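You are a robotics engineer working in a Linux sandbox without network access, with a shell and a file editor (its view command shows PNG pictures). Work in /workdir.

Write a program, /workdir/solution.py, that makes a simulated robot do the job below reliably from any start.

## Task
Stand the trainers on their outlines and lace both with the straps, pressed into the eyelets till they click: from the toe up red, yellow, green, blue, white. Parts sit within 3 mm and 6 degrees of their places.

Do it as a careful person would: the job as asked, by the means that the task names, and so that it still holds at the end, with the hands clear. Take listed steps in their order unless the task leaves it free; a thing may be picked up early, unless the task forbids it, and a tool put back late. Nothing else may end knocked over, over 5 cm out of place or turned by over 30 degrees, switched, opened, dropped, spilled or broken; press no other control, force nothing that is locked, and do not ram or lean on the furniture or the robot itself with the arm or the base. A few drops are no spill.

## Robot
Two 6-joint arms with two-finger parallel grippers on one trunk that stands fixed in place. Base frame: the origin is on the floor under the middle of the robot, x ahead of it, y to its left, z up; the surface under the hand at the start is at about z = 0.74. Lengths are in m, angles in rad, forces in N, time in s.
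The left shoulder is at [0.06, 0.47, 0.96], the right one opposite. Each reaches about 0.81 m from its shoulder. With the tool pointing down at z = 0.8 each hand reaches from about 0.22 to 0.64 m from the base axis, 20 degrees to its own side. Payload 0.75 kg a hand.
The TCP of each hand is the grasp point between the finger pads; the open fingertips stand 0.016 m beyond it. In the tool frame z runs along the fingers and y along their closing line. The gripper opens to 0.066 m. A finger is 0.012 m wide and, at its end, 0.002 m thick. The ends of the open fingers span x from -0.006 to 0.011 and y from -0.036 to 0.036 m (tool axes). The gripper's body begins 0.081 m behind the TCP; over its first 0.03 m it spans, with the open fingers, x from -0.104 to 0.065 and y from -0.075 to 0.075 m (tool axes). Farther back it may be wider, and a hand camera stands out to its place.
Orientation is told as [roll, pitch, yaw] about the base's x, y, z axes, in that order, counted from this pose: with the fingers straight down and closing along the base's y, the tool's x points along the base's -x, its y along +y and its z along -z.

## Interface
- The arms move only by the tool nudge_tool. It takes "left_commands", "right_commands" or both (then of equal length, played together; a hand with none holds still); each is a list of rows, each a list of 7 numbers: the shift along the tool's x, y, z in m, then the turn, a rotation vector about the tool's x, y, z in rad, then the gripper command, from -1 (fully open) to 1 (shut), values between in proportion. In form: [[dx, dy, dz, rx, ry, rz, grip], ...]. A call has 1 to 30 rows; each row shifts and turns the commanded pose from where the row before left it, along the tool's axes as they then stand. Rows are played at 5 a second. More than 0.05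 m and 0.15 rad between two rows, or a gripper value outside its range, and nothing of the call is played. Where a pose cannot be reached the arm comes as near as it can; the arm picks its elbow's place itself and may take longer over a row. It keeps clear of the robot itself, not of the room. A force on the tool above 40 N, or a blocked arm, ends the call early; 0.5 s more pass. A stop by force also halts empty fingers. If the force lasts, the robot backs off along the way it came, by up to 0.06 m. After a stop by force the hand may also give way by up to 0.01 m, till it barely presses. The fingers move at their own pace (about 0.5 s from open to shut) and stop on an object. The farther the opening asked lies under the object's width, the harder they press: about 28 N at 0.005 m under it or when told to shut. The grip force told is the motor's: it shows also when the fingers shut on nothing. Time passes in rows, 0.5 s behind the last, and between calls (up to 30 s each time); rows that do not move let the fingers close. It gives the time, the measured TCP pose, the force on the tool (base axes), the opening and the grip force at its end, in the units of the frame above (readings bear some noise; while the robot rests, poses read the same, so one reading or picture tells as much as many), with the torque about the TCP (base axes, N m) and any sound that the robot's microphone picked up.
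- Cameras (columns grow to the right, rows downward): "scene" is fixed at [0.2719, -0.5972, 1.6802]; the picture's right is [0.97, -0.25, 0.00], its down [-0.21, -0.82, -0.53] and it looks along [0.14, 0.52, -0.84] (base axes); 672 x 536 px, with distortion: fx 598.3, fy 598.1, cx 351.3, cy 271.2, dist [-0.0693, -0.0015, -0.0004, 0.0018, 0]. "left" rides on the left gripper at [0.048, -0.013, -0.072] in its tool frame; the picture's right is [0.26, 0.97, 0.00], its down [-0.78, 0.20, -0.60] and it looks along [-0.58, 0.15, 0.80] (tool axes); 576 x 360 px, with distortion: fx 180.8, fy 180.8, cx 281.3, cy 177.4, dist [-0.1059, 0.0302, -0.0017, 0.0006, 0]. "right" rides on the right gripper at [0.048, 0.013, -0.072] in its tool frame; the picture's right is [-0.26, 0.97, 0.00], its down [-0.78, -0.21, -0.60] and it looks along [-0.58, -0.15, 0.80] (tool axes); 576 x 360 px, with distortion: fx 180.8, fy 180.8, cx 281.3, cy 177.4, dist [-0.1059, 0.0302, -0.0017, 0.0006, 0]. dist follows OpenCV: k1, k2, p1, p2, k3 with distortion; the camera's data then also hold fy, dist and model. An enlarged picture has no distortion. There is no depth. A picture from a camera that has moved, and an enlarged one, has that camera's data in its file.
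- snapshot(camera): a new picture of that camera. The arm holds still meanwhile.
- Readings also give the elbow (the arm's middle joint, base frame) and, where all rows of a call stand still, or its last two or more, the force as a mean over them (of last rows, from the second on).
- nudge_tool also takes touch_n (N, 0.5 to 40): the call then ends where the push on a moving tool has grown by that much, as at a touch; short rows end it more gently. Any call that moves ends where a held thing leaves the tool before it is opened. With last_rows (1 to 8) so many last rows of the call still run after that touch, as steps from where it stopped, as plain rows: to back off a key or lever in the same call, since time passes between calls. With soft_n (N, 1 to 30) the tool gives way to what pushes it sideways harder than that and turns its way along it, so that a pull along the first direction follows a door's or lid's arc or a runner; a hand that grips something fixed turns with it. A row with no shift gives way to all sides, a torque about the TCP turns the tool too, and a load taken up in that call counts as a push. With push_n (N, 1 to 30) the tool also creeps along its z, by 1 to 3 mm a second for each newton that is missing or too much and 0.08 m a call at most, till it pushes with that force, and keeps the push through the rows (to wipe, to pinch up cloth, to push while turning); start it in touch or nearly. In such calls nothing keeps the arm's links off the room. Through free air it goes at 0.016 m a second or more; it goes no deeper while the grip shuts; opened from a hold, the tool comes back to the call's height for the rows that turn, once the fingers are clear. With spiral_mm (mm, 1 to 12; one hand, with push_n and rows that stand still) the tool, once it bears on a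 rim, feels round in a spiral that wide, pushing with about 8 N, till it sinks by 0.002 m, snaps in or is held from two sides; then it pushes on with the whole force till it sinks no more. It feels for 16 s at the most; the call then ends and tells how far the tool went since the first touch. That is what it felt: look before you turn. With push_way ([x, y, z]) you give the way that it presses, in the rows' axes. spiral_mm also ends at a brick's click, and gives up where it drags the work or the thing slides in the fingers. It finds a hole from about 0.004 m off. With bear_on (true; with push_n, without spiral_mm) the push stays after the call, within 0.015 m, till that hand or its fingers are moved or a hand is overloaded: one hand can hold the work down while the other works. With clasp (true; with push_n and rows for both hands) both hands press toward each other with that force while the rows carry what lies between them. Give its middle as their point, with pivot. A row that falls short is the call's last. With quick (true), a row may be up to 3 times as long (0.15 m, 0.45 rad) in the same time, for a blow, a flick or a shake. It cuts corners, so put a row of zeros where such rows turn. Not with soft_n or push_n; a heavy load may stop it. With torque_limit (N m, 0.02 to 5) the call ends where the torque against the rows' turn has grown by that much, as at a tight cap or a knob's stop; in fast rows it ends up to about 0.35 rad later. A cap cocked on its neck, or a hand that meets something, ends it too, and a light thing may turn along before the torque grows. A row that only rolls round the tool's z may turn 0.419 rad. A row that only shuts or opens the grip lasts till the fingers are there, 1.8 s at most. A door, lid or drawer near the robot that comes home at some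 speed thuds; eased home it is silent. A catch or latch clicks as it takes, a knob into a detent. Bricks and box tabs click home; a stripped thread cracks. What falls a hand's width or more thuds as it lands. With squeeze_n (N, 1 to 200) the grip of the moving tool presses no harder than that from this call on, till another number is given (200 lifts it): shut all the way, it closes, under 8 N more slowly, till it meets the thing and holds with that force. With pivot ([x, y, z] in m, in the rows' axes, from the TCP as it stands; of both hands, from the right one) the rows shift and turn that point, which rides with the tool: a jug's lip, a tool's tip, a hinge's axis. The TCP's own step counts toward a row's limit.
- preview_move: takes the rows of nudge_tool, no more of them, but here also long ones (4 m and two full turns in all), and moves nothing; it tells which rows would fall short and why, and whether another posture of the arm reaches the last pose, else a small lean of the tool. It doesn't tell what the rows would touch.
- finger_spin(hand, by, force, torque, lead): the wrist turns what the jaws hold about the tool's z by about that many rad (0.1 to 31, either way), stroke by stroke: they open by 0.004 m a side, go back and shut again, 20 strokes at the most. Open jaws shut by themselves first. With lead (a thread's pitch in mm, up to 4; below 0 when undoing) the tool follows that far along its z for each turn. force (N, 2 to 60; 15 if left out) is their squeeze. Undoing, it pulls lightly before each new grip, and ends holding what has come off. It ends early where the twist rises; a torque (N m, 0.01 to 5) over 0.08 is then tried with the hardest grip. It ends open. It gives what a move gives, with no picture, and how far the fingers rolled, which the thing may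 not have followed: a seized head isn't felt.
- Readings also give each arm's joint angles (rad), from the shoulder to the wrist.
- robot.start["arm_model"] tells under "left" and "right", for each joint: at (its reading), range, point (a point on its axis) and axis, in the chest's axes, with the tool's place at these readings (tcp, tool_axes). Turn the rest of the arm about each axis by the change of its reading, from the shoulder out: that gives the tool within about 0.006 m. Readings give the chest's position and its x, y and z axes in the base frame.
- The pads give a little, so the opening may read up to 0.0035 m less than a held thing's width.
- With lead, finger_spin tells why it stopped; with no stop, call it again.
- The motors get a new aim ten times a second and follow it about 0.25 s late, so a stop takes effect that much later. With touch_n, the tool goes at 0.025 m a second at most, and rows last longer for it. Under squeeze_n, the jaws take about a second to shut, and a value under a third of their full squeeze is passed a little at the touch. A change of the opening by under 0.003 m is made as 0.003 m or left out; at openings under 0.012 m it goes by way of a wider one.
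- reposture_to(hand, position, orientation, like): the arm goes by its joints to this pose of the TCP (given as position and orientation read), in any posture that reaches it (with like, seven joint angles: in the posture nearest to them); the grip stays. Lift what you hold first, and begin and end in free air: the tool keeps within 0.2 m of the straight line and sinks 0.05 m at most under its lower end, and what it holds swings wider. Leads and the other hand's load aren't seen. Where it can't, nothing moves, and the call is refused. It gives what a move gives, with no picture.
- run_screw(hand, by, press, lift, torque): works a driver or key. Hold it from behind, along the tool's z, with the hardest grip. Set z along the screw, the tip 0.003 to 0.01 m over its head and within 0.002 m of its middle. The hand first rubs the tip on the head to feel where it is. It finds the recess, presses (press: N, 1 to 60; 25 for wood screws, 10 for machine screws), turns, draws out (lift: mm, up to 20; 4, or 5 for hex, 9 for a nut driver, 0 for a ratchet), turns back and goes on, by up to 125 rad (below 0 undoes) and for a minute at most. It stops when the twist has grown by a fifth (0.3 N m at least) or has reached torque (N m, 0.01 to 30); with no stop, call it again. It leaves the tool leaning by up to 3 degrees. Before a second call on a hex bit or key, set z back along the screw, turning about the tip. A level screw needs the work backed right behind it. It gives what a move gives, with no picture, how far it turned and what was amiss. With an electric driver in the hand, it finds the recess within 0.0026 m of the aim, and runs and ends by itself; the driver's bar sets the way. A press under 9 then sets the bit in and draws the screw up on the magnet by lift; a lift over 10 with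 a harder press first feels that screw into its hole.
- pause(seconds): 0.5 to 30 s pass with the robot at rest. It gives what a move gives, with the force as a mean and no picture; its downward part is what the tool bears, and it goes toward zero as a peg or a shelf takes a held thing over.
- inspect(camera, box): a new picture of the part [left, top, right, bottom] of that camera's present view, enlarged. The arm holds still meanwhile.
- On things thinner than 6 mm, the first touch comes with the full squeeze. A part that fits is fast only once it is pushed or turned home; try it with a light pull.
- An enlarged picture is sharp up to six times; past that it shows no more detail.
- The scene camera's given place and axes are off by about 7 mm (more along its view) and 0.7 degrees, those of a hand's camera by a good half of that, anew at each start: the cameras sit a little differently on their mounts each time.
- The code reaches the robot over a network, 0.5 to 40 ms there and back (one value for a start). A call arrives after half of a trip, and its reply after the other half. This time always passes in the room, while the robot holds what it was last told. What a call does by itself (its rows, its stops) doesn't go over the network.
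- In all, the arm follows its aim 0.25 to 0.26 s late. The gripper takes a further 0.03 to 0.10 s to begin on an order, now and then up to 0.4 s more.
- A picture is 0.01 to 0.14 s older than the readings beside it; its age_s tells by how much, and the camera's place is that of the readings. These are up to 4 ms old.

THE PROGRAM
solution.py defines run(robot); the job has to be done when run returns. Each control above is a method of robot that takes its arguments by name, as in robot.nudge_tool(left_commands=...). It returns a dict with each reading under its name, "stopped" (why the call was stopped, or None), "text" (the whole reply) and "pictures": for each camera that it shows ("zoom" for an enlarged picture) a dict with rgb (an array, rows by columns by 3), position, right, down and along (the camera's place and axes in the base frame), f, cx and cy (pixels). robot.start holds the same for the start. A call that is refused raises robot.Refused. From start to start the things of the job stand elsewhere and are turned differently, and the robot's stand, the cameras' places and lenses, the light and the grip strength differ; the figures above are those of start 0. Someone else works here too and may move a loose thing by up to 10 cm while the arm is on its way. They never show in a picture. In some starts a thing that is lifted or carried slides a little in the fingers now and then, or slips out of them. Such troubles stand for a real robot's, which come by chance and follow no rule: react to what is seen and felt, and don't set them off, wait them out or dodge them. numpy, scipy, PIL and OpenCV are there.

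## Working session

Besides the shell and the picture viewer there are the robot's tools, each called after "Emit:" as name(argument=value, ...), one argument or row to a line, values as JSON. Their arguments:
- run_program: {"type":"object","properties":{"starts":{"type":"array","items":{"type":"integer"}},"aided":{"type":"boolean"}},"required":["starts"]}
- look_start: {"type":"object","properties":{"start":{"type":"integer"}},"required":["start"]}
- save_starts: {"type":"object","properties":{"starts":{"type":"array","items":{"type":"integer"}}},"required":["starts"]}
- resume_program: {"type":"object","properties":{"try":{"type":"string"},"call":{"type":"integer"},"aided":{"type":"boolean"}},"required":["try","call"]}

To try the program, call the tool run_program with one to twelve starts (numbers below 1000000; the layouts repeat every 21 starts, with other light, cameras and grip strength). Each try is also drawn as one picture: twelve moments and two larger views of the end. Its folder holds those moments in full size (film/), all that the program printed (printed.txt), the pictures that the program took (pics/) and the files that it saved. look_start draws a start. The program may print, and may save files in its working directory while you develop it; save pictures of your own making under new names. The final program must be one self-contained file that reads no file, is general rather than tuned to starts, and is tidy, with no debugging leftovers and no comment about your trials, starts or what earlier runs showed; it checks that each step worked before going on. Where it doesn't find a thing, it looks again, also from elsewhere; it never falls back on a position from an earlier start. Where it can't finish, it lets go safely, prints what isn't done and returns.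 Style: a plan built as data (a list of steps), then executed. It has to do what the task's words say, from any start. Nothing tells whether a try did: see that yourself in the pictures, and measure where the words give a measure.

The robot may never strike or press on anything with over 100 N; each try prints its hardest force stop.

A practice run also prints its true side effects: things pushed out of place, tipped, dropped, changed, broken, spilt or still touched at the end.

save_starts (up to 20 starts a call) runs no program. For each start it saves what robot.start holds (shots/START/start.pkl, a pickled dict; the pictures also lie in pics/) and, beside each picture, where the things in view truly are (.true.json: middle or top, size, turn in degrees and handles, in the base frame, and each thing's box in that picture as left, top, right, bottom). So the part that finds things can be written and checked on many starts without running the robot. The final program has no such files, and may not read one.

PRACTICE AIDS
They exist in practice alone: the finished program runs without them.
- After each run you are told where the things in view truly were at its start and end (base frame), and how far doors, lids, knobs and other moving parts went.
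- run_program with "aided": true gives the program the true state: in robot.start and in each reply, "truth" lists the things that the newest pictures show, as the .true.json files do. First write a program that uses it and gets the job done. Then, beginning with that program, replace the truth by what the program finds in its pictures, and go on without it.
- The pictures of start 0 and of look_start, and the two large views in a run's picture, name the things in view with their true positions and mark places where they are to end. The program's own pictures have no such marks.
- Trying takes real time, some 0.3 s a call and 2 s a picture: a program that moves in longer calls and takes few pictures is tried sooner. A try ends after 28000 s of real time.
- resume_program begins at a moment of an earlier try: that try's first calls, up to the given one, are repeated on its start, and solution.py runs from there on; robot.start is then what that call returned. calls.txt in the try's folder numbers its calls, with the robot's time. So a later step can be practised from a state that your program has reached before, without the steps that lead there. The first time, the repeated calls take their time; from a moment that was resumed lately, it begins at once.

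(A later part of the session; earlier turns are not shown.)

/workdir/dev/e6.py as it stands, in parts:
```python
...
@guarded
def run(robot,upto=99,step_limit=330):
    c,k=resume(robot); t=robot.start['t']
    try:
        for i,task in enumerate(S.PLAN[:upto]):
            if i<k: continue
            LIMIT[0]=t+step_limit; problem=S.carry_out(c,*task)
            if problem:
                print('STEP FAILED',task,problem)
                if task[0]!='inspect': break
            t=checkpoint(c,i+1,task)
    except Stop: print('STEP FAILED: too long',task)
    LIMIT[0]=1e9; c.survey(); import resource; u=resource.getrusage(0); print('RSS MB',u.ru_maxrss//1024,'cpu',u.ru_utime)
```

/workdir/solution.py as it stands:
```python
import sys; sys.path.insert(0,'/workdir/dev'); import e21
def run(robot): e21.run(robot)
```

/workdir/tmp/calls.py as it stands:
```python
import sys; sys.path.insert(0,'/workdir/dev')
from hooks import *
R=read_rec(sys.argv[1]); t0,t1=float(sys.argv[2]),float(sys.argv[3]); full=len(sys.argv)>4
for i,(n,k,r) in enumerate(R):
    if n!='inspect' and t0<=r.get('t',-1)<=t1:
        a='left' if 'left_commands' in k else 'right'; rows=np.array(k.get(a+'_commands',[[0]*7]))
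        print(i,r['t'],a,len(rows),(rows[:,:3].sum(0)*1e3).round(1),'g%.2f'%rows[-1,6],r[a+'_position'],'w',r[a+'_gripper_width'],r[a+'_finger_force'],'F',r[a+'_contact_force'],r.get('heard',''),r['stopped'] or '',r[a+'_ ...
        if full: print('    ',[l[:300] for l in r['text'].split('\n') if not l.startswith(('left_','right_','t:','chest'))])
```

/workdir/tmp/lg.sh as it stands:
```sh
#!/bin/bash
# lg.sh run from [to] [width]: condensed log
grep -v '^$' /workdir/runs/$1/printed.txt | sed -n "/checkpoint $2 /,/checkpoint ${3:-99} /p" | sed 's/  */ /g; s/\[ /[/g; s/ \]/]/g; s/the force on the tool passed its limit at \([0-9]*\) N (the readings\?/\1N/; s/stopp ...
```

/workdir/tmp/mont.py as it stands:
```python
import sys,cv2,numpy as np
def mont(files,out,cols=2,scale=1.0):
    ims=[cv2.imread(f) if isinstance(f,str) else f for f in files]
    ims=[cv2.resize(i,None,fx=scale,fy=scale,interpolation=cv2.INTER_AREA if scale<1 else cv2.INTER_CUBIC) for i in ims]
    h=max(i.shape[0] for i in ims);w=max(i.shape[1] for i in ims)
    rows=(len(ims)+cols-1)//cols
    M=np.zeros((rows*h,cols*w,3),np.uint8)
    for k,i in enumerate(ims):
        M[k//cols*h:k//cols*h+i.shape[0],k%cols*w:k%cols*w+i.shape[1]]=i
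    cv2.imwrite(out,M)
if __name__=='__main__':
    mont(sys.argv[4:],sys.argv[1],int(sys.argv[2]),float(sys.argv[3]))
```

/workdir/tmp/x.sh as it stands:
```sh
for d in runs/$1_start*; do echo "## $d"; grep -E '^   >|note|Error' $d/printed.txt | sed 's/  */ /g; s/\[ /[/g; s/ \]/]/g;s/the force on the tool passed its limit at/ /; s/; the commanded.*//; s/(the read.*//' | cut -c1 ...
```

```bash
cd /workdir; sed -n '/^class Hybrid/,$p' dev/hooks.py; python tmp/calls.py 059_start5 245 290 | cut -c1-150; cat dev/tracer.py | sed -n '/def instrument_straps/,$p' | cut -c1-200
```

```text
class Hybrid:
    """replays a record from call k up to call n, then goes on with the live robot"""
    def __init__(s,run,k,n,robot):
        s.R=read_rec(run); s.k,s.n,s.robot=k,n,robot; s.start=unpack(s.R[0][2]); s.Refused=robot.Refused
    def __getattr__(s,name):
        def call(**kw):
            s.k+=1
            if s.k<=s.n:
                assert s.R[s.k][0]==name,(s.k,name); return unpack(s.R[s.k][2])
            return getattr(s.robot,name)(**kw)
        return call
229 245.6 right 1 [ 0.3  0.1 -2.4] g1.00 [0.5277, -0.3616, 0.7757] w 0.008 32.8 F [7.3, -0.4, 1.1]   
230 246.3 right 1 [0. 0. 0.] g0.36 [0.5263, -0.3618, 0.7749] w 0.0209 0.0 F [18.0, 2.8, -2.3]   
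231 247.8 right 5 [ -2.3   1.4 -17.1] g0.36 [0.5334, -0.364, 0.7945] w 0.0209 0.1 F [-23.9, -3.0, 1.7]   
233 252.8 right 22 [  17.6  -77.4 -131.7] g0.36 [0.5154, -0.3732, 0.9303] w 0.0209 0.1 F [20.9, 3.0, -0.2]   
237 257.9 right 16 [-39.4 -46.9 123.9] g0.43 [0.5469, -0.3546, 0.8122] w 0.0179 0.1 F [5.7, 0.6, 5.7]   
239 259.0 right 2 [-4.5  4.5  2.1] g0.43 [0.5358, -0.3532, 0.7901] w 0.0179 0.0 F [30.9, 6.3, -5.9]   
241 260.1 right 2 [-0.4  0.7  5. ] g0.43 [0.5328, -0.3524, 0.7853] w 0.0179 0.1 F [29.9, 5.8, -6.3]   
243 261.8 right 5 [ 0.9 -0.1 14. ] g0.43 [0.527, -0.3534, 0.774] w 0.0179 0.0 F [28.0, 4.4, -7.3]   
244 262.7 right 1 [0. 0. 0.] g1.00 [0.5269, -0.3533, 0.774] w 0.0078 33.0 F [22.6, 5.5, -2.5]   
245 264.0 right 4 [ 4.  -2.1 19.7] g1.00 [0.5287, -0.3541, 0.7728] w 0.0078 33.3 F [-5.3, -0.2, 4.3]   
246 265.1 right 2 [ 3.2 -9.2 -0.4] g1.00 [0.5291, -0.3539, 0.7727] w 0.0078 33.0 F [0.9, 0.6, 0.3]  stopped in row 2 (right hand): the force on the to
247 266.0 right 2 [ 4.9 -8.1  3.8] g1.00 [0.5296, -0.3539, 0.7724] w 0.0078 32.7 F [-29.4, -2.4, 7.7]   
248 267.8 right 1 [0. 0. 0.] g0.00 [0.53, -0.354, 0.7726] w 0.008 33.2 F [-21.2, -1.2, 8.2]   
249 268.7 right 2 [ 2.9 -8.1 -0.3] g1.00 [0.5309, -0.3543, 0.7724] w 0.008 32.7 F [-30.9, -2.1, 18.4]   
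250 271.4 right 1 [0. 0. 0.] g0.00 [0.5313, -0.3544, 0.7728] w 0.0083 33.4 F [-26.9, -1.3, 16.9]   
251 272.6 right 2 [ 0.8 -2.2 -0. ] g1.00 [0.5309, -0.3538, 0.7731] w 0.008 33.6 F [-10.3, -3.0, 2.6]  stopped in row 2 (right hand): the force on the 
252 273.5 right 2 [  7.7 -13.4   4.8] g1.00 [0.5319, -0.3543, 0.7724] w 0.0083 33.1 F [0.5, 3.3, 18.6]   
253 276.1 right 1 [0. 0. 0.] g0.00 [0.5321, -0.3543, 0.772] w 0.0083 32.6 F [1.6, 7.1, 16.3]   
254 277.0 right 2 [ 2.9 -8.1 -0.3] g1.00 [0.533, -0.3547, 0.7715] w 0.0085 32.7 F [-8.8, 4.3, 23.9]   
255 277.9 right 1 [0. 0. 0.] g0.00 [0.5317, -0.3537, 0.7724] w 0.008 32.9 F [-11.0, -2.7, 1.9]  stopped (right hand): the force on the tool passed its
256 278.8 right 2 [ 3.  -8.1 -0.2] g1.00 [0.5324, -0.3543, 0.7722] w 0.008 33.3 F [-16.5, 0.4, 9.8]   
257 283.1 right 1 [0. 0. 0.] g0.00 [0.5327, -0.3541, 0.7724] w 0.008 32.8 F [-15.5, -0.9, 9.3]   
258 284.2 right 2 [ 3.  -8.  -0.1] g1.00 [0.5324, -0.3536, 0.7727] w 0.008 33.1 F [-9.5, -2.7, 0.8]  stopped in row 2 (right hand): the force on the t
259 285.2 right 2 [ 14.7 -28.2   4.1] g1.00 [0.5326, -0.3534, 0.7728] w 0.008 33.0 F [-10.2, -0.7, 1.4]  stopped in row 2 (right hand): the force on t
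260 286.1 right 2 [ 12.4 -22.1   5. ] g1.00 [0.5327, -0.3533, 0.7728] w 0.008 32.9 F [-6.5, -2.2, 0.6]  stopped in row 2 (right hand): the force on th
261 286.9 right 1 [ 0.5 -0.3 -6.4] g1.00 [0.5323, -0.3533, 0.7732] w 0.0078 33.1 F [-14.7, -1.0, -0.1]   
262 288.5 right 7 [  1.4  21.9 -51.2] g1.00 [0.5321, -0.3539, 0.775] w 0.0083 33.2 F [-9.8, -3.3, 0.8]  stopped in row 6 (right hand): the force on th
263 289.2 right 1 [ 0.6 -0.2 -6.4] g1.00 [0.5326, -0.3539, 0.775] w 0.008 32.6 F [-22.4, -4.7, -0.1]   
def instrument_straps(S,wrap,ov):
    last={'g':S.GRASPS['red'][0]}
    init=S.Fit.__init__
    def finit(f,picture,shape,stuff,*a,**k):
        init(f,picture,shape,stuff,*a,**k)
        if stuff in S.COLOURS:
            if last.get('fit') is None or last['fit'].picture is not picture or f.support>=last['fit'].support: last['fit']=f
    S.Fit.__init__=finit
    def show(s,name):
        f=last.pop('fit',None)
        if f is None: return 'nofit'
        h=f.picture.hidden; f.picture.hidden=0*h
        ov(f.picture,[(s.solid,f.pose)],f'{s.colour}_{name}{f.support*100:.0f}'); f.picture.hidden=h
        return f'sup {f.support:.2f}/{f.count}'
    wrap(S.Strap,'scene_hints',lambda r,s,a:(last.pop('fit',0),f'{s.name} {[list(p[:2].round(3)) for p in r[:4]]}'.replace('np.float64',''))[1])
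    wrap(S,'has_ends',lambda r,*a:None if r else 'False')
    wrap(S.Strap,'confirm',lambda r,s,p,g:f'{r} {show(s,"seek")} '+where(S,s.pose if r else g[0]))
    wrap(S.Strap,'seek_near',lambda r,s,p,*a:None if r else f'False {p.round(3)}')
    pinch=S.Strap.pinch
    def pin(s,g):
        last['g']=g; k=s.kerbs.intrusion(S.carry(s.pose@g.tip,S.FINGER_ENDS[g.width]))*1e3 if s.kerbs else -99
        print(f'   grasp {gname(S,g)} trouble {s.trouble(s.pose@g.tip):.2f} kerb {k:.1f} jams {s.jams}'); return pinch(s,g)
    S.Strap.pinch=pin
    wrap(S.Strap,'track',lambda r,s:f'{r} {show(s,"track")} '+six(S,s.pose@last["g"].tip,s.arm.tip))
    def hold(r,s,*a,**k):
        last['h']=f'{r is not None} w{s.arm.opening*1e3:.1f} {show(s,"hold")} '+six(S,S.inverse(last["g"].held),S.inverse(s.held))
        if 'also' not in k: return last['h']
    wrap(S.Strap,'check_hold',hold)
    wrap(S.Arm,'is_free',lambda r,a,t,*x:None if r else f'False {where(S,t)}')
    wrap(S.Arm,'ease',lambda r,a,w,s:f'{w[2]*1e3:.0f} -> {r*1e3:.1f}' if abs(w[2])>1.5*(abs(w[0])+abs(w[1])) else None)
    for n in ('pinch','lift','lever','withstands_pull'): wrap(S.Strap,n,lambda r,s,*g:f'{r} w{s.arm.opening*1e3:.1f}')
    wrap(S.Strap,'put_aside',lambda r,s:f'{r} {where(S,s.pose)}')
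    wrap(S.Strap,'measure',lambda r,s:'None' if r is None else f'{(r[:3]*1e3).round(1)} {np.degrees(r[3:]).round(1)} {"shoe" if s.eyelets_seen else "BLIND"} '+six(S,s.trainer.place,s.trainer.pose)+' h
    for n in ('thread','press'): wrap(S.Strap,n,lambda r,s,*a:f'{r} '+six(S,s.seat,s.arm.tip@S.inverse(s.held))+f' F{s.arm.force}')
    def seated(r,s):
        f=last.get('fit'); return f'{s.colour} {r} '+six(S,s.seat,f.pose)+' '+show(s,'seated')
    wrap(S.Strap,'is_seated',seated)
    wrap(S.Trainer,'way_home',lambda r,t:f'{(r[:2]*1e3).round(1)}')
    wrap(S.Cell,'mend',lambda r,c,side:f'MEND {side} done {c.trainers[side].laced}')
    wrap(S.Cell,'missing',lambda r,c,side:f'{side} {r} clicks {[t.arm.clicks for t in c.trainers.values()]}')
```

```bash
cd /workdir; sed -i 's/step_limit=330/step_limit=600/' dev/e6.py; echo "import sys; sys.path.insert(0,'/workdir/dev'); import e6
def run(robot): e6.run(robot)" > solution.py; free -m | head -2; df -h /workdir | tail -1; du -sh runs
```

```text
               total        used        free      shared  buff/cache   available
Mem:            3984         343        3496          13         388        3640
/dev/vda        252G   19G   63G  24% /
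17G	runs
```

Emit:
run_program(
  starts=[23,27,28,30,31,32,56,36,37],
)

```text
start 23: the program ran to its end; ended at 753 s after 645 calls; force stops 1, the hardest at 40 N; side effects: none; picture: runs/060_start23/film.png
truly, at the start (base frame, m): washed left trainer middle [0.563, -0.229, 0.801], turned 88.0 degrees; washed right trainer middle [0.571, 0.183, 0.801], turned 86.0 degrees; red lace strap middle [0.525, -0.363, 0.757], turned -90.0 degrees; yellow lace strap middle [0.305, -0.323, 0.744], turned 94.0 degrees; green lace strap middle [0.332, -0.224, 0.744], turned 4.0 degrees; blue lace strap middle [0.409, -0.352, 0.744], turned -72.0 degrees; white lace strap middle [0.33, -0.103, 0.744], turned -147.0 degrees; yellow lace strap middle [0.355, 0.176, 0.744], turned 80.0 degrees; green lace strap middle [0.3, 0.145, 0.744], turned 111.0 degrees; blue lace strap middle [0.621, 0.392, 0.744], turned 143.0 degrees; white lace strap middle [0.274, 0.024, 0.744], turned -78.0 degrees; tongue of the washed left trainer middle [0.564, -0.231, 0.828], turned to -0.0 degrees (shut 0.0, open 50.0); tongue of the washed right trainer middle [0.572, 0.184, 0.828], turned to -0.0 degrees (shut 0.0, open 50.0); pleated air filter middle [0.435, -0.53, 0.75], turned -90.0 degrees; cartridge cap middle [0.6, -0.457, 0.753], turned -90.0 degrees; filter grille middle [0.518, -0.53, 0.747], turned -90.0 degrees
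truly, at the end (base frame, m): washed left trainer middle [0.56, -0.097, 0.813], turned 89.0 degrees; washed right trainer middle [0.559, 0.039, 0.813], turned 90.0 degrees; red lace strap middle [0.525, -0.098, 0.836], turned -92.0 degrees; yellow lace strap middle [0.541, -0.099, 0.845], turned 89.0 degrees; green lace strap middle [0.557, -0.099, 0.854], turned 88.0 degrees; blue lace strap middle [0.573, -0.099, 0.863], turned 89.0 degrees; white lace strap middle [0.589, -0.1, 0.87], turned 90.0 degrees; red lace strap middle [0.525, 0.04, 0.836], turned 90.0 degrees; yellow lace strap middle [0.541, 0.041, 0.845], turned 91.0 degrees; green lace strap middle [0.557, 0.041, 0.854], turned 91.0 degrees; blue lace strap middle [0.573, 0.041, 0.863], turned 90.0 degrees; white lace strap middle [0.589, 0.041, 0.87], turned 90.0 degrees
truly, parts that move: tongue of the washed left trainer turns from 0 (shut) to 50 (open) degrees: -0 at the start, -0 to -0 on the way, -0 at the end; tongue of the washed right trainer turns from 0 (shut) to 50 (open) degrees: -0 at the start, -0 to -0 on the way, -0 at the end

start 27: the program ran to its end; ended at 979 s after 805 calls; force stops 0; side effects: none; picture: runs/060_start27/film.png
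truly, at the start (base frame, m): washed left trainer middle [0.581, -0.248, 0.801], turned 91.0 degrees; washed right trainer middle [0.582, 0.178, 0.801], turned 85.0 degrees; red lace strap middle [0.258, -0.124, 0.744], turned -132.0 degrees; yellow lace strap middle [0.74, -0.356, 0.744], turned -152.0 degrees; green lace strap middle [0.285, -0.295, 0.744], turned -39.0 degrees; blue lace strap middle [0.378, -0.326, 0.744], turned 70.0 degrees; white lace strap middle [0.346, -0.167, 0.744], turned -174.0 degrees; red lace strap middle [0.282, 0.237, 0.744], turned 53.0 degrees; yellow lace strap middle [0.366, 0.117, 0.744], turned 78.0 degrees; green lace strap middle [0.608, 0.416, 0.744], turned -16.0 degrees; blue lace strap middle [0.485, 0.303, 0.757], turned -90.0 degrees; white lace strap middle [0.525, 0.303, 0.757], turned -90.0 degrees; tongue of the washed left trainer middle [0.583, -0.251, 0.828], turned to -0.0 degrees (shut 0.0, open 50.0); pleated air filter middle [0.435, -0.53, 0.75], turned -90.0 degrees; cartridge cap middle [0.6, -0.457, 0.753], turned -90.0 degrees; tongue of the washed right trainer middle [0.583, 0.179, 0.828], turned to -0.0 degrees (shut 0.0, open 50.0)
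truly, at the end (base frame, m): washed left trainer middle [0.558, -0.097, 0.813], turned 89.0 degrees; washed right trainer middle [0.558, 0.037, 0.813], turned 90.0 degrees; red lace strap middle [0.524, -0.098, 0.836], turned 89.0 degrees; yellow lace strap middle [0.54, -0.099, 0.845], turned 89.0 degrees; green lace strap middle [0.556, -0.099, 0.854], turned 89.0 degrees; blue lace strap middle [0.572, -0.1, 0.863], turned 90.0 degrees; white lace strap middle [0.588, -0.1, 0.87], turned 89.0 degrees; red lace strap middle [0.524, 0.038, 0.836], turned 92.0 degrees; yellow lace strap middle [0.54, 0.039, 0.845], turned 91.0 degrees; green lace strap middle [0.556, 0.039, 0.854], turned 91.0 degrees; blue lace strap middle [0.572, 0.039, 0.863], turned -89.0 degrees; white lace strap middle [0.588, 0.039, 0.87], turned 92.0 degrees
truly, parts that move: tongue of the washed left trainer turns from 0 (shut) to 50 (open) degrees: -0 at the start, -0 to -0 on the way, -0 at the end; tongue of the washed right trainer turns from 0 (shut) to 50 (open) degrees: -0 at the start, -0 to -0 on the way, -0 at the end

start 28: the program ran to its end; ended at 833 s after 682 calls; force stops 0; side effects: none; picture: runs/060_start28/film.png
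truly, at the start (base frame, m): washed left trainer middle [0.571, -0.2, 0.801], turned 90.0 degrees; washed right trainer middle [0.593, 0.212, 0.801], turned 88.0 degrees; red lace strap middle [0.353, -0.072, 0.744], turned -177.0 degrees; yellow lace strap middle [0.363, -0.224, 0.744], turned -50.0 degrees; green lace strap middle [0.263, -0.179, 0.744], turned -9.0 degrees; blue lace strap middle [0.248, -0.293, 0.744], turned -173.0 degrees; white lace strap middle [0.485, -0.313, 0.757], turned -90.0 degrees; red lace strap middle [0.289, 0.396, 0.744], turned 164.0 degrees; yellow lace strap middle [0.625, 0.467, 0.744], turned 6.0 degrees; green lace strap middle [0.737, 0.355, 0.744], turned -155.0 degrees; blue lace strap middle [0.339, 0.117, 0.744], turned 165.0 degrees; white lace strap middle [0.525, 0.353, 0.757], turned -90.0 degrees; tongue of the washed left trainer middle [0.573, -0.202, 0.828], turned to -0.0 degrees (shut 0.0, open 50.0); tongue of the washed right trainer middle [0.595, 0.214, 0.828], turned to -0.0 degrees (shut 0.0, open 50.0); pleated air filter middle [0.435, -0.48, 0.75], turned -90.0 degrees; cartridge cap middle [0.6, -0.407, 0.753], turned -90.0 degrees
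truly, at the end (base frame, m): washed left trainer middle [0.558, -0.048, 0.813], turned 89.0 degrees; washed right trainer middle [0.559, 0.088, 0.813], turned 90.0 degrees; red lace strap middle [0.524, -0.049, 0.836], turned 88.0 degrees; yellow lace strap middle [0.54, -0.049, 0.845], turned 89.0 degrees; green lace strap middle [0.556, -0.05, 0.854], turned 88.0 degrees; blue lace strap middle [0.572, -0.05, 0.863], turned 89.0 degrees; white lace strap middle [0.588, -0.05, 0.87], turned -93.0 degrees; red lace strap middle [0.525, 0.09, 0.836], turned 91.0 degrees; yellow lace strap middle [0.541, 0.09, 0.845], turned 91.0 degrees; green lace strap middle [0.557, 0.091, 0.854], turned 91.0 degrees; blue lace strap middle [0.573, 0.091, 0.863], turned 91.0 degrees; white lace strap middle [0.589, 0.091, 0.87], turned 90.0 degrees
truly, parts that move: tongue of the washed left trainer turns from 0 (shut) to 50 (open) degrees: -0 at the start, -0 to -0 on the way, -0 at the end; tongue of the washed right trainer turns from 0 (shut) to 50 (open) degrees: -0 at the start, -0 to -0 on the way, -0 at the end

start 30: the program ran to its end; ended at 903 s after 791 calls; force stops 0; side effects: none; picture: runs/060_start30/film.png
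truly, at the start (base frame, m): washed left trainer middle [0.578, -0.243, 0.801], turned 91.0 degrees; washed right trainer middle [0.484, 0.175, 0.801], turned 91.0 degrees; red lace strap middle [0.356, -0.37, 0.744], turned -39.0 degrees; yellow lace strap middle [0.605, -0.363, 0.757], turned -90.0 degrees; green lace strap middle [0.413, -0.403, 0.744], turned -93.0 degrees; blue lace strap middle [0.565, -0.363, 0.757], turned -90.0 degrees; white lace strap middle [0.323, -0.008, 0.744], turned 71.0 degrees; red lace strap middle [0.407, 0.289, 0.744], turned 72.0 degrees; yellow lace strap middle [0.527, 0.359, 0.744], turned -11.0 degrees; green lace strap middle [0.681, 0.213, 0.744], turned -147.0 degrees; white lace strap middle [0.302, 0.303, 0.744], turned 51.0 degrees; tongue of the washed left trainer middle [0.58, -0.245, 0.828], turned to -0.0 degrees (shut 0.0, open 50.0); tongue of the washed right trainer middle [0.486, 0.177, 0.828], turned to -0.0 degrees (shut 0.0, open 50.0); pleated air filter middle [0.435, -0.53, 0.75], turned -90.0 degrees; cartridge cap middle [0.6, -0.457, 0.753], turned -90.0 degrees
truly, at the end (base frame, m): washed left trainer middle [0.56, -0.096, 0.813], turned 89.0 degrees; washed right trainer middle [0.558, 0.039, 0.813], turned 91.0 degrees; red lace strap middle [0.525, -0.097, 0.836], turned 88.0 degrees; yellow lace strap middle [0.541, -0.098, 0.845], turned -92.0 degrees; green lace strap middle [0.557, -0.098, 0.854], turned 88.0 degrees; blue lace strap middle [0.573, -0.099, 0.863], turned -91.0 degrees; white lace strap middle [0.59, -0.099, 0.87], turned 89.0 degrees; red lace strap middle [0.524, 0.04, 0.836], turned 91.0 degrees; yellow lace strap middle [0.54, 0.04, 0.845], turned 91.0 degrees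; green lace strap middle [0.556, 0.041, 0.854], turned 91.0 degrees; blue lace strap middle [0.572, 0.041, 0.863], turned 91.0 degrees; white lace strap middle [0.588, 0.041, 0.87], turned 90.0 degrees
truly, parts that move: tongue of the washed left trainer turns from 0 (shut) to 50 (open) degrees: -0 at the start, -0 to -0 on the way, -0 at the end; tongue of the washed right trainer turns from 0 (shut) to 50 (open) degrees: -0 at the start, -0 to -0 on the way, -0 at the end

start 31: the program ran to its end; ended at 868 s after 724 calls; force stops 0; side effects: none; picture: runs/060_start31/film.png
truly, at the start (base frame, m): washed left trainer middle [0.601, -0.229, 0.801], turned 87.0 degrees; washed right trainer middle [0.564, 0.162, 0.801], turned 86.0 degrees; red lace strap middle [0.28, -0.135, 0.744], turned 88.0 degrees; yellow lace strap middle [0.281, -0.341, 0.744], turned -105.0 degrees; green lace strap middle [0.726, -0.369, 0.744], turned 77.0 degrees; blue lace strap middle [0.565, -0.363, 0.757], turned -90.0 degrees; white lace strap middle [0.485, -0.363, 0.757], turned -90.0 degrees; red lace strap middle [0.314, 0.329, 0.744], turned 154.0 degrees; yellow lace strap middle [0.284, 0.189, 0.744], turned 77.0 degrees; green lace strap middle [0.618, 0.358, 0.744], turned -175.0 degrees; blue lace strap middle [0.351, 0.027, 0.744], turned -124.0 degrees; white lace strap middle [0.525, 0.303, 0.757], turned -90.0 degrees; tongue of the washed right trainer middle [0.566, 0.163, 0.828], turned to -0.0 degrees (shut 0.0, open 50.0); tongue of the washed left trainer middle [0.603, -0.231, 0.828], turned to -0.0 degrees (shut 0.0, open 50.0); pleated air filter middle [0.435, -0.53, 0.75], turned -90.0 degrees
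truly, at the end (base frame, m): washed left trainer middle [0.559, -0.097, 0.813], turned 89.0 degrees; washed right trainer middle [0.559, 0.038, 0.813], turned 91.0 degrees; red lace strap middle [0.525, -0.098, 0.836], turned 88.0 degrees; yellow lace strap middle [0.541, -0.099, 0.845], turned 88.0 degrees; green lace strap middle [0.557, -0.1, 0.854], turned 88.0 degrees; blue lace strap middle [0.573, -0.1, 0.863], turned -91.0 degrees; white lace strap middle [0.589, -0.1, 0.87], turned -91.0 degrees; red lace strap middle [0.525, 0.038, 0.836], turned 92.0 degrees; yellow lace strap middle [0.541, 0.039, 0.845], turned 92.0 degrees; green lace strap middle [0.557, 0.04, 0.854], turned 92.0 degrees; blue lace strap middle [0.573, 0.04, 0.863], turned 91.0 degrees; white lace strap middle [0.589, 0.04, 0.87], turned 92.0 degrees
truly, parts that move: tongue of the washed right trainer turns from 0 (shut) to 50 (open) degrees: -0 at the start, -0 to -0 on the way, -0 at the end; tongue of the washed left trainer turns from 0 (shut) to 50 (open) degrees: -0 at the start, -0 to -0 on the way, -0 at the end

start 32: the program ran to its end; ended at 872 s after 733 calls; force stops 0; side effects: none; picture: runs/060_start32/film.png
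truly, at the start (base frame, m): washed left trainer middle [0.554, -0.228, 0.801], turned 94.0 degrees; washed right trainer middle [0.573, 0.173, 0.801], turned 90.0 degrees; red lace strap middle [0.345, -0.16, 0.744], turned 77.0 degrees; yellow lace strap middle [0.353, -0.24, 0.744], turned -59.0 degrees; green lace strap middle [0.445, -0.363, 0.757], turned -90.0 degrees; blue lace strap middle [0.699, -0.344, 0.744], turned 26.0 degrees; white lace strap middle [0.285, -0.25, 0.744], turned 90.0 degrees; red lace strap middle [0.632, 0.397, 0.744], turned -28.0 degrees; yellow lace strap middle [0.3, 0.312, 0.744], turned -1.0 degrees; green lace strap middle [0.72, 0.305, 0.744], turned 91.0 degrees; blue lace strap middle [0.247, 0.183, 0.744], turned 60.0 degrees; white lace strap middle [0.525, 0.303, 0.757], turned -90.0 degrees; tongue of the washed left trainer middle [0.555, -0.23, 0.828], turned to -0.0 degrees (shut 0.0, open 50.0); tongue of the washed right trainer middle [0.575, 0.174, 0.828], turned to -0.0 degrees (shut 0.0, open 50.0); blue foam bottle middle [0.53, 0.415, 0.793], turned -90.0 degrees; pleated air filter middle [0.435, -0.53, 0.75], turned -90.0 degrees
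truly, at the end (base frame, m): washed left trainer middle [0.558, -0.099, 0.813], turned 90.0 degrees; washed right trainer middle [0.558, 0.038, 0.813], turned 91.0 degrees; red lace strap middle [0.524, -0.1, 0.836], turned 89.0 degrees; yellow lace strap middle [0.54, -0.101, 0.845], turned 90.0 degrees; green lace strap middle [0.556, -0.101, 0.854], turned 89.0 degrees; blue lace strap middle [0.572, -0.101, 0.863], turned 90.0 degrees; white lace strap middle [0.588, -0.101, 0.87], turned 90.0 degrees; red lace strap middle [0.524, 0.039, 0.836], turned 90.0 degrees; yellow lace strap middle [0.54, 0.04, 0.845], turned 92.0 degrees; green lace strap middle [0.556, 0.04, 0.854], turned -89.0 degrees; blue lace strap middle [0.572, 0.04, 0.863], turned 91.0 degrees; white lace strap middle [0.588, 0.041, 0.87], turned 91.0 degrees
truly, parts that move: tongue of the washed left trainer turns from 0 (shut) to 50 (open) degrees: -0 at the start, -0 to -0 on the way, -0 at the end; tongue of the washed right trainer turns from 0 (shut) to 50 (open) degrees: -0 at the start, -0 to -0 on the way, -0 at the end

start 56: the program ran to its end; ended at 1557 s after 1441 calls; force stops 7, the hardest at 52 N; side effects: none; picture: runs/060_start56/film.png
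truly, at the start (base frame, m): washed left trainer middle [0.558, -0.249, 0.801], turned 88.0 degrees; washed right trainer middle [0.586, 0.19, 0.801], turned 91.0 degrees; red lace strap middle [0.525, -0.363, 0.757], turned -90.0 degrees; yellow lace strap middle [0.605, -0.363, 0.757], turned -90.0 degrees; green lace strap middle [0.487, -0.361, 0.758], turned 119.0 degrees; blue lace strap middle [0.69, -0.392, 0.744], turned 66.0 degrees; white lace strap middle [0.334, -0.233, 0.744], turned 56.0 degrees; red lace strap middle [0.64, 0.316, 0.744], turned -55.0 degrees; yellow lace strap middle [0.268, 0.18, 0.744], turned 51.0 degrees; green lace strap middle [0.634, 0.395, 0.744], turned 1.0 degrees; blue lace strap middle [0.332, 0.034, 0.744], turned -90.0 degrees; white lace strap middle [0.525, 0.303, 0.757], turned -90.0 degrees; tongue of the washed right trainer middle [0.588, 0.191, 0.828], turned to -0.0 degrees (shut 0.0, open 50.0); tongue of the washed left trainer middle [0.56, -0.252, 0.828], turned to -0.0 degrees (shut 0.0, open 50.0); blue foam bottle middle [0.53, 0.415, 0.793], turned -90.0 degrees
truly, at the end (base frame, m): washed left trainer middle [0.56, -0.098, 0.813], turned 89.0 degrees; washed right trainer middle [0.432, 0.142, 0.83], turned -161.0 degrees; red lace strap middle [0.526, -0.099, 0.836], turned -92.0 degrees; yellow lace strap middle [0.542, -0.099, 0.845], turned -92.0 degrees; green lace strap middle [0.558, -0.1, 0.854], turned -91.0 degrees; blue lace strap middle [0.574, -0.1, 0.863], turned 90.0 degrees; white lace strap middle [0.59, -0.1, 0.87], turned 89.0 degrees; red lace strap middle [0.439, 0.115, 0.86], turned -161.0 degrees; yellow lace strap middle [0.433, 0.132, 0.865], turned -161.0 degrees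; green lace strap middle [0.427, 0.148, 0.87], turned -161.0 degrees; blue lace strap middle [0.421, 0.165, 0.875], turned -161.0 degrees; white lace strap middle [0.416, 0.181, 0.879], turned 19.0 degrees
truly, parts that move: tongue of the washed right trainer turns from 0 (shut) to 50 (open) degrees: -0 at the start, -0 to -0 on the way, -0 at the end; tongue of the washed left trainer turns from 0 (shut) to 50 (open) degrees: -0 at the start, -0 to -0 on the way, -0 at the end

start 36: the program ran to its end; ended at 767 s after 642 calls; force stops 2, the hardest at 40 N; side effects: none; picture: runs/060_start36/film.png
truly, at the start (base frame, m): washed left trainer middle [0.577, -0.229, 0.801], turned 96.0 degrees; washed right trainer middle [0.562, 0.177, 0.801], turned 90.0 degrees; green lace strap middle [0.296, -0.241, 0.744], turned 141.0 degrees; blue lace strap middle [0.565, -0.363, 0.757], turned -90.0 degrees; white lace strap middle [0.485, -0.363, 0.757], turned -90.0 degrees; red lace strap middle [0.593, 0.357, 0.744], turned -173.0 degrees; yellow lace strap middle [0.281, 0.265, 0.744], turned -7.0 degrees; green lace strap middle [0.684, 0.317, 0.744], turned 132.0 degrees; blue lace strap middle [0.319, 0.008, 0.744], turned 13.0 degrees; white lace strap middle [0.296, 0.189, 0.744], turned 130.0 degrees; tongue of the washed right trainer middle [0.563, 0.179, 0.828], turned to -0.0 degrees (shut 0.0, open 50.0); tongue of the washed left trainer middle [0.579, -0.231, 0.828], turned to -0.0 degrees (shut 0.0, open 50.0)
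truly, at the end (base frame, m): washed left trainer middle [0.558, -0.098, 0.813], turned 89.0 degrees; washed right trainer middle [0.559, 0.038, 0.813], turned 91.0 degrees; red lace strap middle [0.524, -0.1, 0.836], turned 89.0 degrees; yellow lace strap middle [0.54, -0.1, 0.845], turned 88.0 degrees; green lace strap middle [0.556, -0.101, 0.854], turned 89.0 degrees; blue lace strap middle [0.572, -0.101, 0.863], turned -91.0 degrees; white lace strap middle [0.588, -0.101, 0.87], turned -91.0 degrees; red lace strap middle [0.525, 0.039, 0.836], turned 92.0 degrees; yellow lace strap middle [0.541, 0.039, 0.845], turned 92.0 degrees; green lace strap middle [0.557, 0.04, 0.854], turned 92.0 degrees; blue lace strap middle [0.573, 0.04, 0.863], turned 92.0 degrees; white lace strap middle [0.589, 0.04, 0.87], turned 92.0 degrees
truly, parts that move: tongue of the washed right trainer turns from 0 (shut) to 50 (open) degrees: -0 at the start, -0 to -0 on the way, -0 at the end; tongue of the washed left trainer turns from 0 (shut) to 50 (open) degrees: -0 at the start, -0 to -0 on the way, -0 at the end

start 37: the program ran to its end; ended at 728 s after 615 calls; force stops 1, the hardest at 40 N; side effects: none; picture: runs/060_start37/film.png
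truly, at the start (base frame, m): washed left trainer middle [0.595, -0.239, 0.801], turned 94.0 degrees; washed right trainer middle [0.583, 0.176, 0.801], turned 85.0 degrees; red lace strap middle [0.28, -0.306, 0.744], turned 10.0 degrees; yellow lace strap middle [0.378, -0.243, 0.744], turned 39.0 degrees; green lace strap middle [0.445, -0.363, 0.757], turned -90.0 degrees; blue lace strap middle [0.361, -0.411, 0.744], turned -87.0 degrees; white lace strap middle [0.689, -0.345, 0.744], turned -17.0 degrees; red lace strap middle [0.302, 0.028, 0.744], turned 139.0 degrees; yellow lace strap middle [0.646, 0.35, 0.744], turned -135.0 degrees; green lace strap middle [0.605, 0.303, 0.757], turned -90.0 degrees; blue lace strap middle [0.628, 0.43, 0.744], turned -36.0 degrees; white lace strap middle [0.382, 0.134, 0.744], turned -102.0 degrees; tongue of the washed left trainer middle [0.597, -0.241, 0.828], turned to -0.0 degrees (shut 0.0, open 50.0); tongue of the washed right trainer middle [0.585, 0.177, 0.828], turned to -0.0 degrees (shut 0.0, open 50.0); cartridge cap middle [0.6, -0.457, 0.753], turned -90.0 degrees; pleated air filter middle [0.435, -0.53, 0.75], turned -90.0 degrees
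truly, at the end (base frame, m): washed left trainer middle [0.558, -0.098, 0.813], turned 89.0 degrees; washed right trainer middle [0.558, 0.038, 0.813], turned 91.0 degrees; red lace strap middle [0.524, -0.098, 0.836], turned 88.0 degrees; yellow lace strap middle [0.54, -0.099, 0.845], turned 88.0 degrees; green lace strap middle [0.556, -0.1, 0.854], turned -92.0 degrees; blue lace strap middle [0.572, -0.1, 0.863], turned 89.0 degrees; white lace strap middle [0.588, -0.1, 0.87], turned 90.0 degrees; red lace strap middle [0.524, 0.039, 0.836], turned 91.0 degrees; yellow lace strap middle [0.54, 0.04, 0.845], turned 92.0 degrees; green lace strap middle [0.556, 0.04, 0.854], turned -88.0 degrees; blue lace strap middle [0.572, 0.04, 0.863], turned 91.0 degrees; white lace strap middle [0.588, 0.041, 0.87], turned 91.0 degrees
truly, parts that move: tongue of the washed left trainer turns from 0 (shut) to 50 (open) degrees: -0 at the start, -0 to -0 on the way, -0 at the end; tongue of the washed right trainer turns from 0 (shut) to 50 (open) degrees: -0 at the start, -0 to -0 on the way, -0 at the end
```

```bash
cd /workdir; grep -a 'checkpoint\|FAILED' runs/060_start56/printed.txt | cut -c1-140; tmp/lg.sh 060_start56 16 99 170 | grep -v 'track True\|is_free' | head -70
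```

```text
== checkpoint 1 call 4 t 4.0 calibrate
== checkpoint 2 call 17 t 13.4 survey
== checkpoint 3 call 34 t 32.5 measure left
== checkpoint 4 call 69 t 60.4 stand left
== checkpoint 5 call 87 t 84.0 measure right
== checkpoint 6 call 124 t 112.4 stand right
== checkpoint 7 call 137 t 121.5 survey
== checkpoint 8 call 171 t 157.8 lace left red
== checkpoint 9 call 260 t 285.1 lace right red
== checkpoint 10 call 296 t 327.1 lace left yellow
== checkpoint 11 call 332 t 367.7 lace right yellow
== checkpoint 12 call 472 t 537.8 lace left green
== checkpoint 13 call 512 t 587.2 lace right green
== checkpoint 14 call 579 t 670.2 lace left blue
== checkpoint 15 call 636 t 749.1 lace right blue
== checkpoint 16 call 680 t 803.9 lace left white
== checkpoint 17 call 752 t 908.0 lace right white
== checkpoint 18 call 761 t 919.4 inspect left
1215s put_aside FAILED a move was stopped: stopped in row 3 (left hand): the force on the tool passed its limit at 50 N (the readings are fr
1215s mend FAILED a move was stopped: stopped in row 3 (left hand): the force on the tool passed its limit at 50 N (the readings are from af
ATTEMPT FAILED a move was stopped: stopped in row 3 (left hand): the force on the tool passed its limit at 50 N (the readings are from after
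ATTEMPT FAILED the white strap of the right trainer was not found
STEP FAILED: too long ('inspect', 'right')
== checkpoint 16 call 680 t 803.9 lace left white
809s scene_hints white strap of the right trainer [[(0.526), (0.307)], [(0.567), (0.558)], [(0.566), (0.601)], [(0.566), (0.465)]]
815s confirm True sup 0.86/119 [0.525 0.311 0.755] yaw91 up[0.01 -0. 1.]
 grasp S-wid slant-0 lean0 flip-1 askew0 trouble 0.00 kerb -9.1 jams 0
825s pinch True w8.1
826s ease 30 -> 33.5
826s check_hold True w7.8 sup 0.73/88 [1.5 0.8 -0.3] [0.6 0.1 0.8]
826s lift True w7.8
842s check_hold True w7.8 sup 0.72/83 [1.1 0.9 -0.9] [1.4 -0.4 0.6]
847s put_aside False [0.444 0.181 0.748] yaw-59 up[-0.44 -0.25 0.86]
855s confirm True sup 0.94/176 [0.449 0.18 0.745] yaw-63 up[-0.89 -0.45 0.02]
 grasp L-ends slant54 lean0 flip1 askew0 trouble 0.00 kerb -50.0 jams 0
867s pinch True w15.0
868s ease 30 -> 32.0
868s check_hold True w15.0 sup 0.81/251 [0. 0.9 -0.8] [0.1 0.4 -0.7]
868s lift True w15.0
875s measure [-0.6 11.2 22.3] [-0.5 -0.5 0.1] shoe [0.4 0.8 -1.9] [0. -0.5 0.6] hold True w15.0 sup 0.80/214 [0. 0.6 -0.9] [-0.9 0.3 -0.3]
877s measure [-2. 2.3 16.9] [-1.1 -0. -0.1] shoe [0.3 0.9 -2.3] [0.1 -0.4 0.6] hold True w15.0 sup 0.75/203 [0. 0.6 -0.9] [-1.8 0.4 -0.2]
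878s measure [2. 0.5 12.8] [1.5 -0.4 -0.1] shoe [0.3 1. -1.9] [0.1 -0.5 0.7] hold True w15.0 sup 0.76/213 [-0.1 0.9 -0.8] [-0.4 0.3 -0.5]
880s measure [-0.7 0. 12.2] [-0.8 0.2 -0.1] shoe [0.4 0.8 -2.1] [0.1 -0.4 0.7] hold True w15.0 sup 0.77/223 [-0. 0.8 -0.8] [-1. 0.4 -0.3]
882s measure [0. -1.1 1.1] [-1.3 0.1 0.1] shoe [-0.1 1.3 -2.4] [0.1 -0.3 0.7] hold True w15.0 sup 0.75/225 [-0. 0.8 -0.7] [-2.1 0.4 -0.2]
883s note left snap F [3.3 -6.3 8.2]
884s press None [-0.3 -0.8 -0.5] [-1.3 0.3 0.3] F[12.5 -16.6 0.1]
885s ease 8 -> 1.4
885s measure [0.1 -0.9 -0.3] [-4.4 0.2 -0.1] shoe [-0.8 0.9 -0.9] [-0.4 -0.4 0.6] hold True w15.0 sup 0.67/196 [-0. 0. -0.5] [-5.8 1. -0.9]
887s ease -2 -> 1.0
887s measure [0.1 -1.1 -0.4] [-6.8 0.3 -0.6] shoe [-0.1 0.9 -1.8] [-0.3 -0.3 0.5] hold True w15.0 sup 0.58/173 [0.1 0.1 -0.5] [-7.3 0.9 -0.9]
887s withstands_pull True w15.0
887s way_home [0.6 -1.3]
887s way_home [0.6 -1.3]
890s ease 8 -> 4.5
890s measure [0.1 -1.2 -0.3] [-8.4 0.5 -0.7] shoe [-0.6 0.5 2.8] [-0.4 -0.3 0.5] hold True w15.0 sup 0.60/177 [-0. -0.3 -0.4] [-9.4 1.3 -1.1]
893s ease -6 -> 4.6
893s measure [0.4 -1.4 -5.] [-7.4 0.2 -0.4] BLIND [-0.6 0.5 2.8] [-0.4 -0.3 0.5] hold True w15.0 sup 0.56/161 [0. -0. -0.5] [-7.8 0.8 -0.8]
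893s withstands_pull True w15.0
893s way_home [1.1 -1.1]
893s way_home [1.1 -1.1]
896s ease 8 -> 4.9
896s measure [0.1 -1.2 -0.3] [-8.2 0.3 -0.4] shoe [-0.7 0.4 3.3] [-0.4 -0.2 0.7] hold True w15.0 sup 0.60/179 [0. -0.2 -0.4] [-9.2 1.2 -1.]
898s ease -6 -> 4.9
898s measure [0.4 -1.4 -5.2] [-7.2 0.3 -0.2] BLIND [-0.7 0.4 3.3] [-0.4 -0.2 0.7] hold True w15.0 sup 0.53/155 [-0. -0.1 -0.5] [-8. 0.9 -0.9]
898s withstands_pull True w15.0
898s way_home [1.1 -1.]
898s way_home [1.1 -1.]
900s ease 8 -> 0.3
900s measure [0.3 -1.2 -4.9] [-6.5 0.2 -0.2] BLIND [-0.7 0.4 3.3] [-0.4 -0.2 0.7] hold True w15.0 sup 0.61/181 [-0. -0.2 -0.5] [-7.9 1.3 -1.1]
903s ease -1 -> 0.6
903s measure [-0.1 -1.3 -5.5] [-6.8 0.2 -0.4] BLIND [-0.7 0.4 3.3] [-0.4 -0.2 0.7] hold True w15.0 sup 0.60/179 [-0. -0.2 -0.5] [-8.2 1.3 -1.3]
903s withstands_pull True w15.0
903s way_home [1.1 -1.]
903s way_home [1.1 -1.]
907s thread True [-0.5 17.8 10.8] [-7. 0.1 -0.6] F[16.6 -20.8 -4.9]
== checkpoint 17 call 752 t 908.0 lace right white
918s is_seated red True [0.9 -0.8 -0.9] [1.1 -0.2 -1.5] sup 0.77/163
918s is_seated yellow True [0.7 -1. -0.9] [0.8 -0.2 -1.4] sup 0.98/210
918s is_seated green True [0.5 -1.3 -1.1] [0.4 -0.2 -1.1] sup 0.98/215
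918s is_seated blue True [0.4 -1.4 -0.9] [0.2 -0.4 -0.2] sup 0.96/204
918s is_seated white True [0.3 -0.8 -0.4] [-0.5 -0.9 -0.3] sup 0.93/197
918s missing left [] clicks [5, 5]
== checkpoint 18 call 761 t 919.4 inspect left
929s is_seated red True [-0.9 -0.9 -5.7] [0.1 -0.6 0.5] sup 0.99/204
929s is_seated yellow True [-0.9 -1. -5.7] [-0.4 -0.5 0.7] sup 0.95/201
929s is_seated green False [-0.4 -0.8 -1.5] [2.5 -1.2 -1.9] sup 0.03/7
929s is_seated blue False [0.9 2.6 1.8] [1.5 -4.2 0.9] sup 0.05/11
929s is_seated white False [-0.7 -2.4 -1.1] [1.5 1. -1.1] sup 0.23/51
929s missing right ['green', 'blue', 'white'] clicks [5, 5]
931s is_seated red False [-1.1 -0.8 -5.9] [0.1 -0.4 0.5] sup 0.99/203
931s is_seated yellow True [-1.1 -0.9 -5.7] [-0.5 -0.5 0.7] sup 0.96/204
931s is_seated green False [0.3 -1. 0.4] [8.2 -4.3 -4.8] sup 0.04/9
931s is_seated blue False [0.6 2.1 1.8] [-0.8 -4.1 0.4] sup 0.05/12
```

```bash
cd /workdir; for s in 23 27 28 30 31 32 36 37 56; do echo -n "$s: "; grep -a 'way_home\|checkpoint 1[67]' runs/060_start$s/printed.txt | uniq | sed 's/.*way_home//; s/== check.*/ |/; s/  */ /g; s/\[ /[/; s/ \]/]/' | tr '\n' ' '; echo; done; for s in 23 27 28 30 31 32 36 37; do grep -a 'is_seated' runs/060_start$s/printed.txt | sed 's/.*is_seated//; s/\[ */[/g; s/  */ /g' | awk '{printf "%s %s%s %s %s | ", substr($1,1,1),substr($2,1,1),$3,$4,$5; if (NR%5==0) print ""}' ; done | cut -c1-150
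```

```text
23:  [1.1 2.5]  [-1.9 1.1]  [-0.4 -0.5]  |  [0.8 -2.6]  [0. -1.]  | 
27:  [1. -0.1]  |  [-0.8 -2.7]  [0.3 -3.5]  [0.4 -2.4]  [0.3 -0.3]  | 
28:  [1.3 -0.]  |  [0.7 0.6]  | 
30:  [-2.1 -0.7]  [0.2 -1.3]  |  [0.6 -1.1]  | 
31:  [0.4 1.5]  [0.9 0.4]  |  [1.2 -1.3]  [1. -1.2]  [-0.3 -0.7]  | 
32:  [0.7 0.7]  |  [0.1 -1.]  | 
36:  [1.7 0.9]  [1.5 0.8]  [0.4 0.8]  |  [1. -2.]  [1.2 -1.]  [1.3 -0.8]  [0.4 -0.5]  | 
37:  [0.9 0.3]  |  [0.4 -1.1]  | 
56:  [1.1 2.2]  [1.3 2.1]  [-0.7 0.7]  |  [0.6 -1.3]  [1.1 -1.1]  [1.1 -1.]  [1.1 -1.]  |  [2.7 -2.8]  [0. 1.]  [-2. 0.2]  [-0.1 -1.]  [-1.6 -0.]  [1. -0.2] 
r T[0.3 -0.5 -0.9] | y T[0.1 -0.6 -0.8] | g T[0. -0.9 -0.7] | b T[-0.3 -1. -0.9] | w T[-0.2 0. 0.1] | 
r T[-0.8 -0.4 -0.7] | y T[-0.7 -0.4 -0.5] | g T[-0.6 -0.6 -0.6] | b T[-0.7 -1.1 -1. | w T[-0.7 -1.1 -1.2] | 
r T[1.1 -0.8 -1.1] | y T[1.2 -0.9 -1. | g T[1.1 -1.2 -1.1] | b T[1.1 -1.3 -1. | w T[1.1 -1. -0.8] | 
r T[-0.7 -0.2 -0.9] | y T[-0.8 -0.3 -0.8] | g T[-0.8 -0.5 -0.9] | b T[-1.1 0.2 -0. | w T[-1.1 -0.1 -0.5] | 
r T[0.5 -0.6 -0.6] | y T[0.4 -0.8 -0.7] | g T[0.4 -0.9 -0.5] | b T[0.3 -1.1 -0.5] | w T[0.2 -0.6 -0. | 
r T[0.3 -1.5 -0.4] | y T[0.3 -1.6 -0.6] | g T[0.3 -1.9 -0.7] | b T[0.3 -2. -0.5] | w T[0.1 -1.1 0.4] | 
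r T[-0.7 -0.9 -1.7] | y T[-1. -0.8 -1.6] | g T[-1.1 -1.1 -1.8] | b T[-1.2 -1.2 -1.7] | w T[-1.2 -0.7 -1.3] | 
r T[-0.6 0.3 -0.9] | y T[-0.7 0.1 -1. | g T[-0.7 -0.1 -1.1] | b T[-0.8 -0.6 -1.5] | w T[-0.8 -0.9 -1.8] | 
r T[0.8 -0.8 -2.3] | y T[0.6 -0.6 -2. | g T[0.3 -0.6 -2. | b T[0.1 -0.5 -1.7] | w T[0.2 1.1 -0.1] | 
r T[-0.6 -0.1 -1. | y T[-0.7 -0.1 -1. | g T[-0.7 -0.3 -0.8] | b T[-0.9 -0.4 -0.9] | w T[-0.9 -1.3 -1.6] | 
r T[-0.3 -0.5 -1. | y T[-0.4 -0.6 -0.9] | g T[-0.4 -1. -1.2] | b T[-0.4 -1. -0.9] | w T[-0.3 -0.3 -0.4] | 
r T[0.1 0.4 -1. | y T[-0. 0.4 -0.8] | g T[-0.1 0.2 -0.8] | b T[-0.3 -0. -0.8] | w T[-0.4 0.2 -0.7] | 
r T[0.9 -1. -0.9] | y T[0.9 -1.2 -0.7] | g T[0.9 -1.4 -0.8] | b T[1. -1.3 -0.2] | w T[0.9 -1.3 -0.4] | 
r T[-0.7 -1.1 -3.6] | y T[-0.6 -1.1 -3.1] | g T[-0.5 -1.1 -2.9] | b T[-0.4 -1.4 -3.1] | w T[-0.3 -1.1 -3. | 
r T[0.4 -0.5 -0.8] | y T[0.2 -0.5 -0.7] | g T[-0.2 -0.5 -1.2] | b T[-0.3 -0.6 -1.3] | w T[-0.3 0.3 -0.4] | 
r T[-0.9 -0.2 -0.7] | y T[-1.6 0.1 0.4] | g T[-1.8 -0.1 0.3] | b T[-1.8 -0.4 -0. | w T[-1.7 -0.2 -0. | 
```

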